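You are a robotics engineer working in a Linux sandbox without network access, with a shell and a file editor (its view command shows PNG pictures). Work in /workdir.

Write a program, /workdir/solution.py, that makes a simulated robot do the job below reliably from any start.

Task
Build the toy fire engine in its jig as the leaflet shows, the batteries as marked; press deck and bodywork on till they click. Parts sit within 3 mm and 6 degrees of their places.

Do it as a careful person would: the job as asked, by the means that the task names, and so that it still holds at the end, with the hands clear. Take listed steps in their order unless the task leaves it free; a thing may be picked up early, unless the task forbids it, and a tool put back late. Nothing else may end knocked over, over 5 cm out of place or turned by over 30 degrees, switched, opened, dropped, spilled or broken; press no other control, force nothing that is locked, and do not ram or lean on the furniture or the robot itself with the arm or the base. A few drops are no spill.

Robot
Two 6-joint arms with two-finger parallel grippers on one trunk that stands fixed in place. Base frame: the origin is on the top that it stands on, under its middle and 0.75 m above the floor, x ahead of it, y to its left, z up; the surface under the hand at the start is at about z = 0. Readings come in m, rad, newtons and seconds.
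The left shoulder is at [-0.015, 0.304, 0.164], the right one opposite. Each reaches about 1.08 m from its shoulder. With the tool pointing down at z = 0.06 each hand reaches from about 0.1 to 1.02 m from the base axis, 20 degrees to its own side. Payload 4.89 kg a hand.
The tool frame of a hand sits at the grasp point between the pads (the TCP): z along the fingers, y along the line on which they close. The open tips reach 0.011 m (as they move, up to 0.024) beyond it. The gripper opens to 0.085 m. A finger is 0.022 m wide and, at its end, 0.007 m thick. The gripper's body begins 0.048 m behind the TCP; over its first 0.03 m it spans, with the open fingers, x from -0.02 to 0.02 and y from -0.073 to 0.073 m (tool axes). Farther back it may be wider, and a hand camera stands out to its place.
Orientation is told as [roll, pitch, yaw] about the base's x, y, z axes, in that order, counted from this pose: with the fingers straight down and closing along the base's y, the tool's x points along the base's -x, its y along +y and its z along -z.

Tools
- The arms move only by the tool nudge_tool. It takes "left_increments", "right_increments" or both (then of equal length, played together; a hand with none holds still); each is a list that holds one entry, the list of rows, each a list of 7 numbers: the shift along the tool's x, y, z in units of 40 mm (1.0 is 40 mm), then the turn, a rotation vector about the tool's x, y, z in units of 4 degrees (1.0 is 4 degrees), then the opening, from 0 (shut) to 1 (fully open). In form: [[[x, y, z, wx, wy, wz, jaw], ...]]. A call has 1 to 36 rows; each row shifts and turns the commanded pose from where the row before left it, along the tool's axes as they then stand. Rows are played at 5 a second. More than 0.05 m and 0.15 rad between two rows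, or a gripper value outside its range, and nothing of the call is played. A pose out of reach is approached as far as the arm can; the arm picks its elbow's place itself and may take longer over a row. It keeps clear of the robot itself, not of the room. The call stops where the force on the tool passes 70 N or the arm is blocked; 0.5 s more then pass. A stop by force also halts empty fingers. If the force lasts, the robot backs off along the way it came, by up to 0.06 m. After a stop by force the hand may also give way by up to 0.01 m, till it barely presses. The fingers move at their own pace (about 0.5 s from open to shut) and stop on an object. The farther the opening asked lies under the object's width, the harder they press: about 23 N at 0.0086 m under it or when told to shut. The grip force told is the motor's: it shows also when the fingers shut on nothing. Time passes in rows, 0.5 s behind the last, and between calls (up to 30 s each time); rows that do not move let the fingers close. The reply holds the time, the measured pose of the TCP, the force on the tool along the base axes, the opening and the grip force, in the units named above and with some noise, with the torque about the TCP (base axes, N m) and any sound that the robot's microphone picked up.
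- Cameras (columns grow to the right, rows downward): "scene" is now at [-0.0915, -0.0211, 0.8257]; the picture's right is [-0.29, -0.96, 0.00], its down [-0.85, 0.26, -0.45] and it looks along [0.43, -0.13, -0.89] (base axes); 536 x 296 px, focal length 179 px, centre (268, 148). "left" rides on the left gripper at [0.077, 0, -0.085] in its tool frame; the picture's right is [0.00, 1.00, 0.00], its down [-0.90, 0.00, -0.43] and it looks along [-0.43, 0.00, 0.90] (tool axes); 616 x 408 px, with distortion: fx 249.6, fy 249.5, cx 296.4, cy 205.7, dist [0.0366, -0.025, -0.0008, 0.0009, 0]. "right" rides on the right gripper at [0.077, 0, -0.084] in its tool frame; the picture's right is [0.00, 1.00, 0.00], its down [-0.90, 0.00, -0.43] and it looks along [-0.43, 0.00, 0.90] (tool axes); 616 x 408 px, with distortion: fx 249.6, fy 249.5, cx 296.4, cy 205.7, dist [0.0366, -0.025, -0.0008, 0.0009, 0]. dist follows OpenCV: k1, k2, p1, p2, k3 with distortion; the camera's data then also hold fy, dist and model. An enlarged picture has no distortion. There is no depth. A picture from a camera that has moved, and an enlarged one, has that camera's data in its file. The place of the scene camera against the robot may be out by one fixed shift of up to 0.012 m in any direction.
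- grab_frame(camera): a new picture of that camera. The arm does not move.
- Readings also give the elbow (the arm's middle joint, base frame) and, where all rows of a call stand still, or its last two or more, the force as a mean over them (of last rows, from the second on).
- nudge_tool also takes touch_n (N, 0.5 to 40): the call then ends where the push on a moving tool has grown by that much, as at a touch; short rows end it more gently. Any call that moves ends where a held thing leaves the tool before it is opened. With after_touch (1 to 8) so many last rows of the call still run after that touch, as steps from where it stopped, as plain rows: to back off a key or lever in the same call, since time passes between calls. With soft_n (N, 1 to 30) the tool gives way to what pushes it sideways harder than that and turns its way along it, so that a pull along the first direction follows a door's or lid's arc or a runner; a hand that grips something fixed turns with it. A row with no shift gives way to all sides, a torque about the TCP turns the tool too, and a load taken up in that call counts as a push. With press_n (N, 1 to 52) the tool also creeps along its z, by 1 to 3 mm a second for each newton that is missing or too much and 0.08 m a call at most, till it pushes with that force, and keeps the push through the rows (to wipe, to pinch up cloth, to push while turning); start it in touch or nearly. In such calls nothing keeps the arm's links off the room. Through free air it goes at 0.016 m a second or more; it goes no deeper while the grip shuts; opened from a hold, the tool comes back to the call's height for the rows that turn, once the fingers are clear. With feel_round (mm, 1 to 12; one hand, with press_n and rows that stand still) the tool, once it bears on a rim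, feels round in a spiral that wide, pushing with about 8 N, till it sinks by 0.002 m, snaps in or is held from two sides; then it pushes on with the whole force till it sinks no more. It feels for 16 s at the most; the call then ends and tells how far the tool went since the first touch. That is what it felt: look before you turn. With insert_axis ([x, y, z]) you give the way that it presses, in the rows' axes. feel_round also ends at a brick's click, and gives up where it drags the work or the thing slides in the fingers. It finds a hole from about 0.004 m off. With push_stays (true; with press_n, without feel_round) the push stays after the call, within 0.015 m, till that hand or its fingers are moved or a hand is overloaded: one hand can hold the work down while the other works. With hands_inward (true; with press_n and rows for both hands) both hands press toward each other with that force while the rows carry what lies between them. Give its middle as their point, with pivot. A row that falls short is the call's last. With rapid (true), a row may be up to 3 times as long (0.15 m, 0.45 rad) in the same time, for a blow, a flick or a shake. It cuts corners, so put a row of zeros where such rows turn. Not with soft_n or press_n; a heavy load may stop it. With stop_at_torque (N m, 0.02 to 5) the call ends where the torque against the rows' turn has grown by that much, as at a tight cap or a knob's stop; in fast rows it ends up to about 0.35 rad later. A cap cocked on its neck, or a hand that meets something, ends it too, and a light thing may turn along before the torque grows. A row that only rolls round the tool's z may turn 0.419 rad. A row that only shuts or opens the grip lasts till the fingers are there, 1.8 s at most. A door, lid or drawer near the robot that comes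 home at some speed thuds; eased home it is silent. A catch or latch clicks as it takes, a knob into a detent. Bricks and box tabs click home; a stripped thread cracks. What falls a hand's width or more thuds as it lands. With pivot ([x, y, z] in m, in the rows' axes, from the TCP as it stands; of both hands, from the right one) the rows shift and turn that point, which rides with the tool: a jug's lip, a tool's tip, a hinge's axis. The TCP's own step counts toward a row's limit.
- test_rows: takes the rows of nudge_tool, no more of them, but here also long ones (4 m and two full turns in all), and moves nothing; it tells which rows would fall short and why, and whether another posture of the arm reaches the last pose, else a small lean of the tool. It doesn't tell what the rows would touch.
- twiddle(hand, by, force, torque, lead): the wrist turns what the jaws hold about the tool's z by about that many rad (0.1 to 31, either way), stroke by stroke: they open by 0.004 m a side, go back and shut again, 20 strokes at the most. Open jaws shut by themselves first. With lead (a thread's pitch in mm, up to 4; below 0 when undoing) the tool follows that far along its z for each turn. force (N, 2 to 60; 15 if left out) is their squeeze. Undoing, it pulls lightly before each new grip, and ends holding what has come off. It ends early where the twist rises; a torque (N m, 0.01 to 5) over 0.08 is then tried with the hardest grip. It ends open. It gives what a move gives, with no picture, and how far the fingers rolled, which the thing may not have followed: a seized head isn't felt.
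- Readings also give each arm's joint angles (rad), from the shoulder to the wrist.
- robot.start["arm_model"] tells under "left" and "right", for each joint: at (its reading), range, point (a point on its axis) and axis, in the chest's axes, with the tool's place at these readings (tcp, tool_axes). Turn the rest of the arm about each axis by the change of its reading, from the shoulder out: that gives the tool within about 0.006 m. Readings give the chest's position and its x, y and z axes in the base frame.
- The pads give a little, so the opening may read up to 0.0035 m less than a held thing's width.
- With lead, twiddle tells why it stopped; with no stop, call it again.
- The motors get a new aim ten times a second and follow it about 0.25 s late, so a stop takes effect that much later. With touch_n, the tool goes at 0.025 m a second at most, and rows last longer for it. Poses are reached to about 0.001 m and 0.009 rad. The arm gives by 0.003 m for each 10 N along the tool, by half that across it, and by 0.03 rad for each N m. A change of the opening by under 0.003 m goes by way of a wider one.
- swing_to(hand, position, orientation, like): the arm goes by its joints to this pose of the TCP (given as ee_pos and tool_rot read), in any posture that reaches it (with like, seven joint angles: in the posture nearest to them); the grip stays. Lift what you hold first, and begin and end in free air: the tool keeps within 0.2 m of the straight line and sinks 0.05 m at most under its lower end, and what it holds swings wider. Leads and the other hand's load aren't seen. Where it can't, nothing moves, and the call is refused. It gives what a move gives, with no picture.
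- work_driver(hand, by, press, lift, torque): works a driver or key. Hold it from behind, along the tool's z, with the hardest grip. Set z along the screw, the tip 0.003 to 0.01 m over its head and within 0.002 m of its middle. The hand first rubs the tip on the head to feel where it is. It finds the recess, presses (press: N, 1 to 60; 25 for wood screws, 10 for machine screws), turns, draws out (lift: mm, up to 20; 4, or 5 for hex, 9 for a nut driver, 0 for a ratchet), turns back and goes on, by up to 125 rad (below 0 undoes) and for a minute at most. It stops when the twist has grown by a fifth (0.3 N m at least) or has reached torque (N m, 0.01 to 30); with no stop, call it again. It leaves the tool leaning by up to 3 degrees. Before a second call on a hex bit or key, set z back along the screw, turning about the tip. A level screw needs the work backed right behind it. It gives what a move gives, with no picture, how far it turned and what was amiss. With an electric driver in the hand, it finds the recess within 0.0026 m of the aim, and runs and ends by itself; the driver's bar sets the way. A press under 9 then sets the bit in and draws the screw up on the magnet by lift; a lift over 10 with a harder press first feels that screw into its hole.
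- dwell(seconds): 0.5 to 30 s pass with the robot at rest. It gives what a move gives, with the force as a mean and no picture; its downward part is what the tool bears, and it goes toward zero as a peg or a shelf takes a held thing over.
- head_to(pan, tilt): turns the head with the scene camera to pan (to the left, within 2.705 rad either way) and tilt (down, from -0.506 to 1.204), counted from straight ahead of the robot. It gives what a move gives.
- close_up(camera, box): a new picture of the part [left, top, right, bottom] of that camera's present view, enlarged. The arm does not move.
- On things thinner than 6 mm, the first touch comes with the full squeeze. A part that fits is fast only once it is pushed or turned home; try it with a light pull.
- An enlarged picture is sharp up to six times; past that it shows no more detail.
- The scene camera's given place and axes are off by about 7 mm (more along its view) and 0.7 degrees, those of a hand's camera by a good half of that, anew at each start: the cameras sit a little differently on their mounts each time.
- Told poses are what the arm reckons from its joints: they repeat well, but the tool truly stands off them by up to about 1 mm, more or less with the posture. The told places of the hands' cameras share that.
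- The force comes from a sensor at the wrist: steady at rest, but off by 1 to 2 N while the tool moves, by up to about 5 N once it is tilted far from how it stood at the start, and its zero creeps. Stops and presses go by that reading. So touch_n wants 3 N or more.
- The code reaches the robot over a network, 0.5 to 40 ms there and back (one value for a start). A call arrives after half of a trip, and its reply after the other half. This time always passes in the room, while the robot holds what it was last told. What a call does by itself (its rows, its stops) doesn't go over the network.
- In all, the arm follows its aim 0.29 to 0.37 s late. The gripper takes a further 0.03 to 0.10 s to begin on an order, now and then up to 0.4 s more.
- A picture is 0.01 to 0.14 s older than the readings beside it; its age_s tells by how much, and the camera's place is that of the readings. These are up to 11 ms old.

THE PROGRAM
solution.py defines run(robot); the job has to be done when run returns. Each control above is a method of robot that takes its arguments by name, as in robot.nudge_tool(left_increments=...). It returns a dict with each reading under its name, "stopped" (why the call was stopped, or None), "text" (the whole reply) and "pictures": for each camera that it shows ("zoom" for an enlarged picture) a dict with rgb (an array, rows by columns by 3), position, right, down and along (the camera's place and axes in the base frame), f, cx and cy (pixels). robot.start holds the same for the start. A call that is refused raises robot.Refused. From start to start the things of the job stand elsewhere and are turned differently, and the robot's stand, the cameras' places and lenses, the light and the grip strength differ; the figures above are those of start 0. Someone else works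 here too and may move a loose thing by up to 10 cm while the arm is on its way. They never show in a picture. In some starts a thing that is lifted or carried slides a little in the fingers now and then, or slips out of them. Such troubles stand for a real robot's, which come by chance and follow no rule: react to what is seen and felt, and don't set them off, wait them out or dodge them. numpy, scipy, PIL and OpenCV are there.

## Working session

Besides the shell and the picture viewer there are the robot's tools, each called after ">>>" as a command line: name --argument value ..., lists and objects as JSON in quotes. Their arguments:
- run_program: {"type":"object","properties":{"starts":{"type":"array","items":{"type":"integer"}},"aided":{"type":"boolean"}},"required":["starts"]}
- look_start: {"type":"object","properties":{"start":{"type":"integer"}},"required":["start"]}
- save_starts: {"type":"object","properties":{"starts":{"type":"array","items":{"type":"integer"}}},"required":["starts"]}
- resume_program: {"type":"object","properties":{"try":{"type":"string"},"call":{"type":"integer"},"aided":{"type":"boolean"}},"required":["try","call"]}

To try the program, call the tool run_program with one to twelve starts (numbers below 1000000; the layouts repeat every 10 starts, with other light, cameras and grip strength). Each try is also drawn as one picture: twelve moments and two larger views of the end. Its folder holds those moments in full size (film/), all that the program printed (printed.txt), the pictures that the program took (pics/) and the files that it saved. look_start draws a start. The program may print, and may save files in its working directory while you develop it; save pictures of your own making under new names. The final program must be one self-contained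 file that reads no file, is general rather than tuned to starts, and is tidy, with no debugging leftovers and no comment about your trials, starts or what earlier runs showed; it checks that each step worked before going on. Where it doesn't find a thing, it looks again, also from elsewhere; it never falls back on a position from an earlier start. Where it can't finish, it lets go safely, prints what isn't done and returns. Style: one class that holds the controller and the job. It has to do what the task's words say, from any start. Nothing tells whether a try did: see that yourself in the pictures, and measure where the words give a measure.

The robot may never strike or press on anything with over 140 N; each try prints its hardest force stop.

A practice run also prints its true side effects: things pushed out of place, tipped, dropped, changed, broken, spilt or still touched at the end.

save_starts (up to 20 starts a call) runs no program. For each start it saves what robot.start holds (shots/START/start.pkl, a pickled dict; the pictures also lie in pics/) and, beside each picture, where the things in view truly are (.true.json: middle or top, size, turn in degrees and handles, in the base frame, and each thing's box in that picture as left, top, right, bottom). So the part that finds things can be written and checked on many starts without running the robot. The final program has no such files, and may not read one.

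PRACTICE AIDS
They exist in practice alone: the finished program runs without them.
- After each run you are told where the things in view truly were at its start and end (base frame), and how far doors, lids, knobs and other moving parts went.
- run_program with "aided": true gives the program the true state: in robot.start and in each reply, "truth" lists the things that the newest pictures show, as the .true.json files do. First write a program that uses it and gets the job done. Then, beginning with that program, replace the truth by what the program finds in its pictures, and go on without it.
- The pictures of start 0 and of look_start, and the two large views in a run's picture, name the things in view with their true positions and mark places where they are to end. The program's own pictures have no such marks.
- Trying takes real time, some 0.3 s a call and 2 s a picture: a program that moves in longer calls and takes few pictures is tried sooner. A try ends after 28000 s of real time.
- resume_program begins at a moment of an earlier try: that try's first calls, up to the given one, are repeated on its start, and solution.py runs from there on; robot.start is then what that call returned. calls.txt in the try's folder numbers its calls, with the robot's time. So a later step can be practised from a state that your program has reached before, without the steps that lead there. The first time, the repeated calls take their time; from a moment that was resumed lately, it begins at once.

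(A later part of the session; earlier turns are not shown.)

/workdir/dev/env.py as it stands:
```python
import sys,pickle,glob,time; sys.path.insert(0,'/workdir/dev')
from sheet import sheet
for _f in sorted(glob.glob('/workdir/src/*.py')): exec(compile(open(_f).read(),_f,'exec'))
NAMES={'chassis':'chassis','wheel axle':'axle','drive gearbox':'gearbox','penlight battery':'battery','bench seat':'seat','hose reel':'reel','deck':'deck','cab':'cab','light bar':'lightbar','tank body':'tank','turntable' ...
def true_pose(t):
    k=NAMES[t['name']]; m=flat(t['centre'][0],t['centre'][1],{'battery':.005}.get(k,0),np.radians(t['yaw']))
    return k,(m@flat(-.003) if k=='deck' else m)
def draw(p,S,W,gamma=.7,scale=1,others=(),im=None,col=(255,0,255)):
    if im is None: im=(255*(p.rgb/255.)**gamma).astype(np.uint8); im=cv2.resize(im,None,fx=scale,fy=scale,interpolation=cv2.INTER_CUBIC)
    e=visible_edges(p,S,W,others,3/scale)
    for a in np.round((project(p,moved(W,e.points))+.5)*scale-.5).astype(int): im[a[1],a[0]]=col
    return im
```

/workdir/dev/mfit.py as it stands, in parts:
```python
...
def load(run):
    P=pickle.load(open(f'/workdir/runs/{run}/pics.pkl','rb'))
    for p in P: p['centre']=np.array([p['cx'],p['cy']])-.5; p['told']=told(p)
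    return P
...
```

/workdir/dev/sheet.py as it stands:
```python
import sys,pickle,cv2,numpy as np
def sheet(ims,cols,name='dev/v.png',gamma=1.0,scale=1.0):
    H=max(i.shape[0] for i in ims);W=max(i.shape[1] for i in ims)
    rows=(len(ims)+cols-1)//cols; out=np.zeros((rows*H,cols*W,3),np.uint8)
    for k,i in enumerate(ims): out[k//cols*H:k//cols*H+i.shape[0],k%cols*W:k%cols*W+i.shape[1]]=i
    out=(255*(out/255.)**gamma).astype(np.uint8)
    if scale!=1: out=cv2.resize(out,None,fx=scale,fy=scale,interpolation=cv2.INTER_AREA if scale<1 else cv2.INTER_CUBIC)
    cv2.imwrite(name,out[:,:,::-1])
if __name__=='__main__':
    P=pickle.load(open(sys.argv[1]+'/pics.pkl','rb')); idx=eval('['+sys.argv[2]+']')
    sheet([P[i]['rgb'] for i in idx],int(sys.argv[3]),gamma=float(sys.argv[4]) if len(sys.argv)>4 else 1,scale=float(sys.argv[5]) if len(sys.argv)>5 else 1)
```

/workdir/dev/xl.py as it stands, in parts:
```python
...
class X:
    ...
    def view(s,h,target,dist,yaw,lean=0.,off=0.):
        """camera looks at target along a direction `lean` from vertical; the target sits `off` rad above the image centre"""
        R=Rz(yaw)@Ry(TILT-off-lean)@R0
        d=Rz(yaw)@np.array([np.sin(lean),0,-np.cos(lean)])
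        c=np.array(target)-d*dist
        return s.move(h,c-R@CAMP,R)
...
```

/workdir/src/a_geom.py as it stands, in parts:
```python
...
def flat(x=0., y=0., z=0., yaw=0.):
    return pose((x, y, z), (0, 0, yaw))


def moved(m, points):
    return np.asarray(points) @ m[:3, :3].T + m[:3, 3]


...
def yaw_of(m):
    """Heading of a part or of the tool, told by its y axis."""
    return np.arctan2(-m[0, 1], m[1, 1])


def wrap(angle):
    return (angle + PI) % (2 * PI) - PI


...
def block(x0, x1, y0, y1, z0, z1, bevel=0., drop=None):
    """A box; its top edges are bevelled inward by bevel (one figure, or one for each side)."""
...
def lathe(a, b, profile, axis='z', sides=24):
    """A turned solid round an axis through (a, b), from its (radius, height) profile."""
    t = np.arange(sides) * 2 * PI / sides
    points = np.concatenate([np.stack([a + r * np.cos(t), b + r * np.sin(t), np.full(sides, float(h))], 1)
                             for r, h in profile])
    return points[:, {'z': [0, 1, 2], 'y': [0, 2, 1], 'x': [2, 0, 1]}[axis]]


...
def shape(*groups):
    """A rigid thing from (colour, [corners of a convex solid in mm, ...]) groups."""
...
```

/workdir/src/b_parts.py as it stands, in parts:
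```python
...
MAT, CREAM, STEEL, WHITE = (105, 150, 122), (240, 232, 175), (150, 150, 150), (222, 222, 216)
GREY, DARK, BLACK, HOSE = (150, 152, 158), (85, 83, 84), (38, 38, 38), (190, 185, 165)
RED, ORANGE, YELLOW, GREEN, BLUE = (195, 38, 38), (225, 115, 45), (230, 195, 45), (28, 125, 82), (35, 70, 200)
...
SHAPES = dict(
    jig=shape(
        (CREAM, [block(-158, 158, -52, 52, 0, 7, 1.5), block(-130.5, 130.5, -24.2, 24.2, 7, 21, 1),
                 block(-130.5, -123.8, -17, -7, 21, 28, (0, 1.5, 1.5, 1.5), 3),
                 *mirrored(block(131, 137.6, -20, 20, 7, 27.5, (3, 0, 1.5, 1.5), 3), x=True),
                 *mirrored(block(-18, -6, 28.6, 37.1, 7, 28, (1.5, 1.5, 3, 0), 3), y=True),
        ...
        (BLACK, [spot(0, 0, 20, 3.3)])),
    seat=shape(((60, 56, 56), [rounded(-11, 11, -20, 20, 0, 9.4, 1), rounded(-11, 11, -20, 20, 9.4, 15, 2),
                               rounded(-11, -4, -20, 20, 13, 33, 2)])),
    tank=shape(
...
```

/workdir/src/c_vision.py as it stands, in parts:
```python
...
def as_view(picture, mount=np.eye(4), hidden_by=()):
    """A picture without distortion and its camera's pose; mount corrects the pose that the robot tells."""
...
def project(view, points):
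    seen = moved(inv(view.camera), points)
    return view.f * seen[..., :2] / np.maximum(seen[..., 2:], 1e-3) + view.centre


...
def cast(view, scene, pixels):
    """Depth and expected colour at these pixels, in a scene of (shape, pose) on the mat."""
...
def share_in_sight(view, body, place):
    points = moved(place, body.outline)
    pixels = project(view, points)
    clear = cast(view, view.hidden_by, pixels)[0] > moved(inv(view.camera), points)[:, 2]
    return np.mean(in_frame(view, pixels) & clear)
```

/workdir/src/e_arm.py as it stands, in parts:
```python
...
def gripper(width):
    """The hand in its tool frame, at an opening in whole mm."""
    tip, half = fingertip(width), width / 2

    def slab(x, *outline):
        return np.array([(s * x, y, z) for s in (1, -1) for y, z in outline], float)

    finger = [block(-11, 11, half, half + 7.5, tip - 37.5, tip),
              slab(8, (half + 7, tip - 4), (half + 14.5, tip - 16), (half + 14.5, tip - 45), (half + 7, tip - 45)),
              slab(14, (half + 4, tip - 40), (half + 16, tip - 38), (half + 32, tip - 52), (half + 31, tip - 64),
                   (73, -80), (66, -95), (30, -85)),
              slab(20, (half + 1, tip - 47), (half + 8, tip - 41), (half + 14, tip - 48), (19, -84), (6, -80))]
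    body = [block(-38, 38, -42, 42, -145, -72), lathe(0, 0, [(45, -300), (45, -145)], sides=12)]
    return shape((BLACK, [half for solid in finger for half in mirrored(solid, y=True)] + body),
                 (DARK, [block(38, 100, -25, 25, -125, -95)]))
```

View /workdir/dev/v.png

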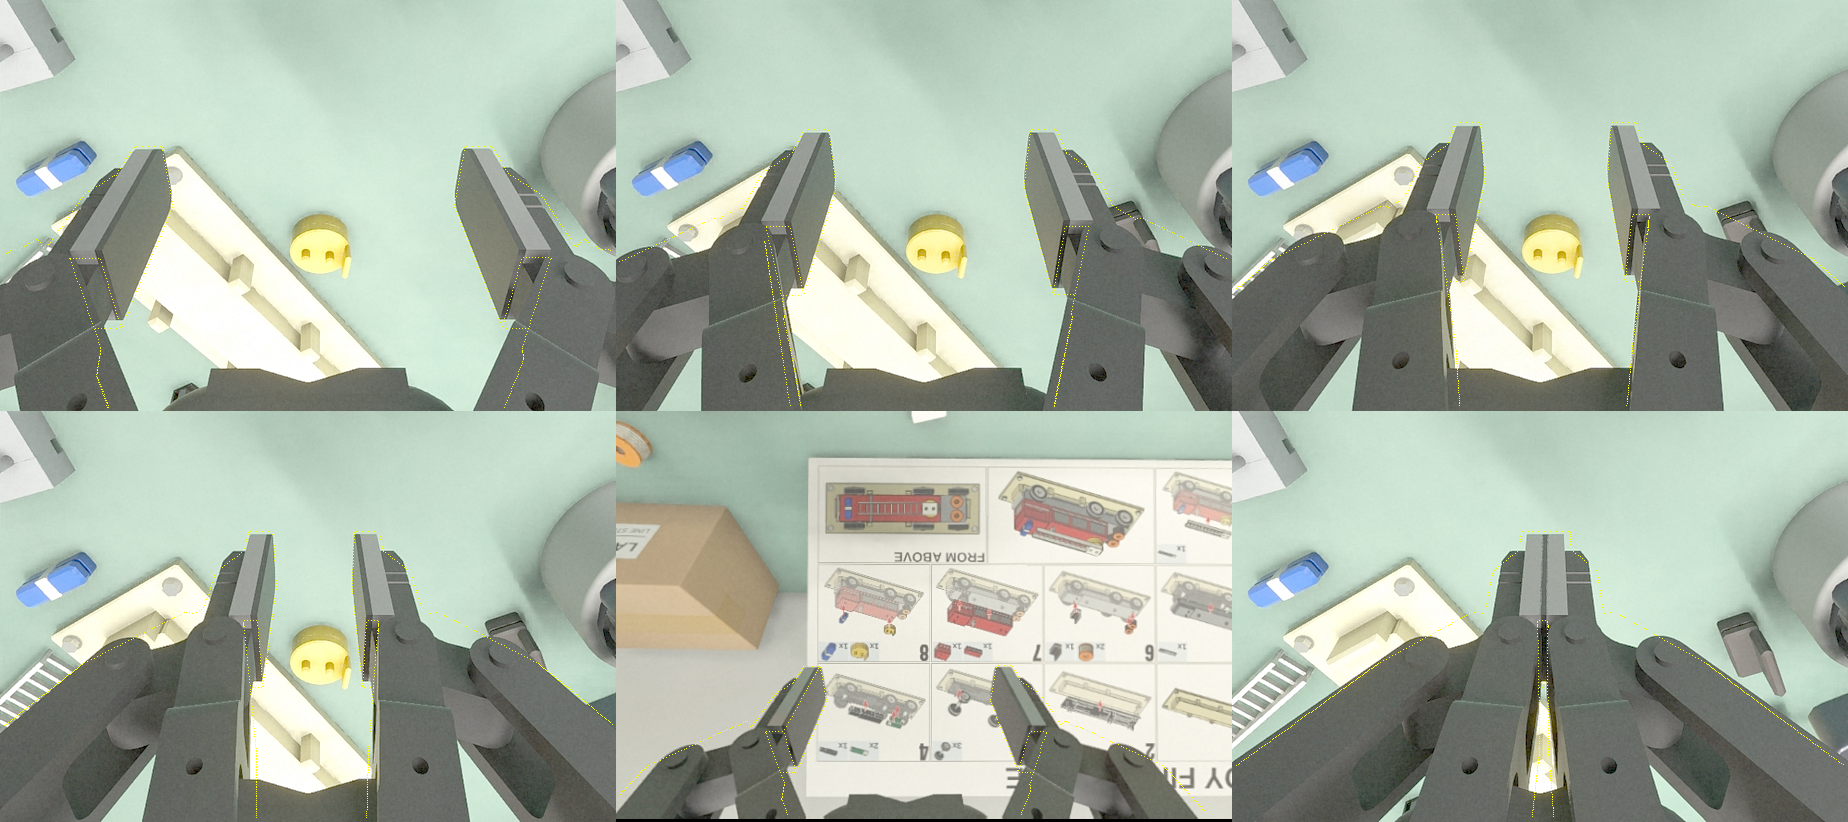

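```bash
cd /workdir && python3 - <<'E'
s=open('/workdir/src/e_arm.py').read()
s=s.replace("(half + 7, tip - 4), (half + 14.5, tip - 16)","(half + 7, tip - 5), (half + 14.5, tip - 11)")
s=s.replace("body = [block(-38, 38, -42, 42, -145, -72), lathe(0, 0, [(45, -300), (45, -145)], sides=12)]","body = [block(-20, 20, -22, 22, -78, -52), lathe(0, 0, [(38, -145), (38, -90), (30, -62)], sides=12),\n            lathe(0, 0, [(45, -300), (45, -145)], sides=12)]")
open('/workdir/src/e_arm.py','w').write(s)
E
cat > src/d_find.py <<'E'


# ---------------------------------------------------------------- finding things on the mat

# Tones against the mat's own: lit, in shade and in glare.
PALETTE = dict(
    mat=[(.15, 0, 0), (-.4, .01, 0), (-.9, .06, .03)],
    dark=[(-1.3, .34, .08), (-.8, .34, .08), (-.35, .34, .09)],
    pale=[(.2, .3, .09), (.65, .33, .07)],
    cream=[(.55, .37, -.06), (.1, .38, -.1)],
    brown=[(-.25, .7, -.15), (-.8, .7, -.12)],
    red=[(-.4, 1.9, .04), (.15, 1.1, .05), (-1, 1.5, .05)],
    orange=[(.1, 1.15, -.4), (-.35, 1.05, -.35), (.4, .85, -.2)],
    yellow=[(.2, .55, -.52), (-.3, .5, -.5), (.5, .45, -.3)],
    green=[(-.45, -.9, -.1), (-.2, -.45, -.05), (-.9, -.5, -.05)],
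    blue=[(-.4, -.45, .6), (0, -.15, .45), (-.9, -.1, .5)])

# For each kind: the hues that it shows and the colours of its shape that show them.
HUES = dict(jig=('cream', CREAM), chassis=('dark pale', DARK), axle=('dark', BLACK), battery=('green', GREEN),
            gearbox=('dark', BLACK), deck=('pale', GREY), reel=('orange', ORANGE), seat=('dark', CLOTH),
            tank=('red', RED), cab=('red', RED), turntable=('yellow', YELLOW), lightbar=('blue', BLUE),
            ladder=('pale', WHITE))

CELL = 3 * MM
BENCH_CORNER, BENCH_CELLS = np.array([-.12, -1.35]), (290, 900)


def hue_shares(view):
    """For each hue of the palette, a picture of how far each pixel has it; None where no mat is in sight."""
    t = view.tone
    greenish = t[(t[..., 1] < -.2) & (t[..., 1] > -.6) & (t[..., 2] < 0)]
    if len(greenish) < .03 * t[..., 0].size:
        return None
    t = t - np.median(greenish, 0)
    near = {hue: np.min([(((t - shade) * (.35, 1, 1.6)).astype(np.float32) ** 2).sum(-1) for shade in shades], 0)
            for hue, shades in PALETTE.items()}
    best = np.min(list(near.values()), 0)
    near = {hue: np.exp((best - miss) / .015) for hue, miss in near.items()}
    total = sum(near.values())
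    pixels = np.mgrid[0:view.size[1]:4, 0:view.size[0]:4][::-1].transpose(1, 2, 0) + 1.5
    hidden = np.isfinite(cast(view, view.hidden_by, pixels.reshape(-1, 2))[0]).reshape(pixels.shape[:2])
    hidden = cv2.resize(cv2.dilate(hidden.astype(np.uint8), np.ones((3, 3))), tuple(view.size))
    return dict({hue: share / total * (1 - hidden) for hue, share in near.items()},
                seen=1 - hidden.astype(np.float32))


def cell_points(height=0.):
    cells = np.moveaxis(np.indices(BENCH_CELLS), 0, -1)
    return np.dstack([BENCH_CORNER + CELL * cells, np.full(BENCH_CELLS, height)])


def cells_of(points):
    return np.round((np.asarray(points)[..., :2] - BENCH_CORNER) / CELL).astype(np.int32)


def from_above(view, picture, height=0.):
    """A picture laid onto the bench's grid, true to scale for what lies at this height."""
    return cv2.remap(picture, project(view, cell_points(height)).astype(np.float32), None, cv2.INTER_LINEAR)


def stencil(kind, place):
    """The kind's coloured outline from above, and a rim round it, on the bench's grid."""
    corners = [moved(place, solid.corners)[:, 1::-1] for solid in SHAPES[kind].solids if solid.colour == HUES[kind][1]]
    half = int(np.abs(np.concatenate(corners)).max() / CELL) + 6
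    fine = np.zeros((4 * (2 * half + 1),) * 2, np.uint8)
    for points in corners:
        cv2.fillConvexPoly(fine, cv2.convexHull(np.round(4 * (points / CELL + half) + 1.5).astype(np.int32)), 1)
    rim = cv2.dilate(fine, cv2.getStructuringElement(cv2.MORPH_ELLIPSE, (25, 25))) - fine
    inside, rim = (cv2.resize(m.astype(np.float32), (2 * half + 1,) * 2, interpolation=cv2.INTER_AREA)
                   for m in (fine, rim))
    return inside / inside.sum(), rim / rim.sum()


def candidates(view, shares, kind, lie=np.eye(4), most=5):
    """(score, pose) where the hues suggest such a thing lying this way up, the likeliest first."""
    body = SHAPES[kind]
    height = .7 * moved(lie, body.corners)[:, 2].max() if kind != 'jig' else 7 * MM
    share = from_above(view, sum(shares[hue] for hue in HUES[kind][0].split()), height)
    left, top, width, depth = cv2.boundingRect((share > .5).astype(np.uint8))
    if not width:
        return []
    crop = np.s_[max(top - 6, 0):top + depth + 6, max(left - 6, 0):left + width + 6]
    yaws = np.linspace(0, PI, int(np.clip((body.high - body.low).max() / (7 * MM), 8, 36)), endpoint=False)
    if kind == 'battery':
        yaws = np.arange(24) * PI / 12
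    scores = np.zeros((len(yaws), *BENCH_CELLS), np.float32)
    for score, yaw in zip(scores, yaws):
        inside, rim = stencil(kind, flat(yaw=yaw) @ lie)
        score[crop] = cv2.filter2D(share[crop], -1, inside - .8 * rim, borderType=cv2.BORDER_CONSTANT)
    best, points, found = scores.max(0), cell_points(), []
    while len(found) < most and best.max() > .25:
        at = np.unravel_index(best.argmax(), BENCH_CELLS)
        found.append((float(best[at]), flat(*points[at], yaws[scores[:, at[0], at[1]].argmax()]) @ lie))
        best[norm(points - points[at], axis=-1) < .45 * (body.high - body.low).max()] = 0
    return found
E
sed -i 's/^GREY, DARK, BLACK, HOSE = .*/GREY, DARK, CLOTH, BLACK, HOSE = (150, 152, 158), (85, 83, 84), (60, 56, 56), (38, 38, 38), (190, 185, 165)/; s/seat=shape(((60, 56, 56), \[rounded/seat=shape((CLOTH, [rounded/; s/^                               rounded(-11, -4/                        rounded(-11, -4/' src/b_parts.py
cat > dev/s3.py <<'E'
exec(open('/workdir/dev/env.py').read())
from collections import defaultdict
R=defaultdict(list); F=defaultdict(list); out=[]; t0=time.time(); n=0
col=dict(mat=(0,90,0),dark=(0,0,0),pale=(200,200,220),cream=(255,255,170),brown=(120,70,20),red=(255,0,0),orange=(255,140,0),yellow=(255,255,0),green=(0,255,0),blue=(0,0,255))
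for s in range(100,110):
  for i,p in enumerate(pickle.load(open(f'runs/008_start{s}/pics.pkl','rb'))):
    if i not in (0,1) and not(i==4 and s in(103,105)): continue
    T=np.eye(4); T[:3,3],T[:3,:3]=p['tool']; v=as_view(p,hidden_by=[(gripper(85),T)]); sh=hue_shares(v); n+=1
    if sh is None: continue
    if s in(100,102,107) : out+=[v.rgb,sum(sh[h][...,None]*c for h,c in col.items()).astype(np.uint8)]
    tr=[true_pose(t) for t in p['truth'] if t['name'] in NAMES]
    for k in HUES:
        C=candidates(v,sh,k,flat(z=.005) if k=='battery' else np.eye(4)); used=set()
        if k=='jig': print(s,i,[(round(c,2),np.round(W[:2,3],3).tolist()) for c,W in C[:2]]); continue
        for kk,W in tr:
            if kk!=k or share_in_sight(v,SHAPES[k],W)<.95: continue
            d=[norm(c[1][:2,3]-W[:2,3]) for c in C]
            if d and min(d)<.025: j=int(np.argmin(d)); R[k].append((C[j][0],d[j]*1000,abs(np.degrees(wrap(2*(yaw_of(C[j][1])-yaw_of(W))))/2),j))
            else: print('  miss',s,i,k,np.round(W[:2,3],2))
        F[k]+=[round(c,2) for c,W in C if not any(kk==k and norm(W[:2,3]-X[:2,3])<.04 for kk,X in tr)]
for k,r in R.items(): r=np.array(r); print(k,len(r),'score',np.round(np.percentile(r[:,0],[0,10,50]),2),'mm',np.round(np.percentile(r[:,1],[50,100])),'deg',np.round(np.percentile(r[:,2],[50,100])),'rank',r[:,3].max(),'false',len(F[k]),sorted(F[k])[::-1][:40:5])
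print((time.time()-t0)/n); sheet(out,4,scale=.75)
E
python3 dev/s3.py
```

```text
100 0 [(0.75, [0.279, -0.288]), (0.4, [0.372, 0.108])]
  miss 100 0 reel [ 0.28 -0.05]
  miss 100 0 ladder [ 0.45 -0.59]
100 1 [(0.62, [0.279, -0.279]), (0.34, [0.324, -0.069])]
  miss 100 1 gearbox [ 0.09 -0.24]
101 0 [(0.67, [0.273, -0.282]), (0.37, [0.276, -0.426])]
  miss 101 0 reel [ 0.32 -0.1 ]
101 1 [(0.6, [0.273, -0.285]), (0.33, [0.348, -0.084])]
  miss 101 1 axle [ 0.06 -0.12]
  miss 101 1 axle [ 0.16 -0.22]
102 0 [(0.72, [0.276, -0.543]), (0.45, [0.366, -0.213])]
102 1 [(0.86, [0.276, -0.579]), (0.44, [0.363, -0.216])]
103 0 []
  miss 103 0 lightbar [ 0.29 -0.17]
103 1 [(0.3, [0.354, -0.75]), (0.29, [0.45, -0.645])]
  miss 103 1 ladder [ 0.42 -0.1 ]
103 4 [(0.4, [0.279, 0.015]), (0.37, [0.381, 0.417])]
104 0 [(0.86, [0.282, -0.279]), (0.41, [0.369, 0.051])]
  miss 104 0 axle [0.45 0.23]
104 1 [(0.84, [0.282, -0.276]), (0.38, [0.282, -0.42])]
105 0 [(0.85, [0.279, 0.12]), (0.41, [0.279, 0.264])]
105 1 [(0.31, [0.324, 0.015]), (0.3, [0.18, 0.015])]
  miss 105 1 deck [ 0.13 -0.14]
105 4 [(0.83, [0.279, 0.117]), (0.47, [0.372, 0.549])]
106 0 [(0.8, [0.276, -0.288]), (0.41, [0.363, 0.066])]
106 1 [(0.8, [0.276, -0.285]), (0.37, [0.321, -0.075])]
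107 0 [(0.69, [0.276, -0.474]), (0.42, [0.357, -0.147])]
107 1 [(0.36, [0.279, -0.477]), (0.36, [0.36, -0.144])]
108 0 [(0.7, [0.27, -0.288]), (0.42, [0.351, 0.048])]
108 1 [(0.73, [0.276, -0.279]), (0.33, [0.324, -0.075])]
  miss 108 1 ladder [ 0.11 -0.27]
109 0 [(0.32, [0.27, -0.561])]
  miss 109 0 turntable [ 0.48 -0.59]
109 1 [(0.51, [0.273, -0.579]), (0.31, [0.33, -0.312])]
  miss 109 1 chassis [ 0.1  -0.22]
  miss 109 1 tank [ 0.34 -0.86]
chassis 13 score [0.42 0.49 0.84] mm [12. 25.] deg [ 2. 73.] rank 4.0 false 94 [0.92, 0.78, 0.71, 0.63, 0.61, 0.58, 0.57, 0.55]
axle 32 score [0.47 0.52 0.6 ] mm [ 7. 15.] deg [3. 8.] rank 4.0 false 76 [0.65, 0.54, 0.52, 0.5, 0.48, 0.47, 0.46, 0.45]
battery 30 score [0.36 0.41 0.63] mm [ 9. 13.] deg [ 5. 22.] rank 3.0 false 0 []
gearbox 17 score [0.5  0.7  0.73] mm [ 4. 13.] deg [3. 5.] rank 3.0 false 92 [0.67, 0.62, 0.6, 0.58, 0.57, 0.56, 0.56, 0.55]
deck 11 score [0.67 0.75 0.77] mm [ 5. 18.] deg [1. 2.] rank 0.0 false 85 [0.6, 0.53, 0.5, 0.5, 0.49, 0.45, 0.42, 0.41]
reel 24 score [0.26 0.28 0.77] mm [ 7. 13.] deg [51. 86.] rank 3.0 false 0 []
seat 16 score [0.69 0.69 0.74] mm [ 6. 19.] deg [13. 68.] rank 4.0 false 92 [0.8, 0.75, 0.74, 0.73, 0.72, 0.7, 0.7, 0.7]
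turntable 11 score [0.29 0.73 0.84] mm [ 6. 14.] deg [72. 90.] rank 0.0 false 31 [0.89, 0.76, 0.68, 0.44, 0.32, 0.29, 0.25]
lightbar 14 score [0.35 0.57 0.64] mm [ 5. 12.] deg [ 6. 89.] rank 4.0 false 21 [0.69, 0.6, 0.57, 0.55, 0.27]
tank 11 score [0.77 0.77 0.82] mm [ 7. 24.] deg [2. 3.] rank 0.0 false 56 [0.62, 0.48, 0.43, 0.42, 0.41, 0.4, 0.39, 0.38]
ladder 9 score [0.37 0.41 0.45] mm [ 6. 13.] deg [2. 3.] rank 1.0 false 96 [0.44, 0.41, 0.4, 0.39, 0.38, 0.37, 0.37, 0.36]
cab 7 score [0.43 0.51 0.79] mm [ 5. 15.] deg [ 4. 42.] rank 4.0 false 80 [0.79, 0.74, 0.73, 0.71, 0.69, 0.67, 0.65, 0.64]
1.8802383812991055
```

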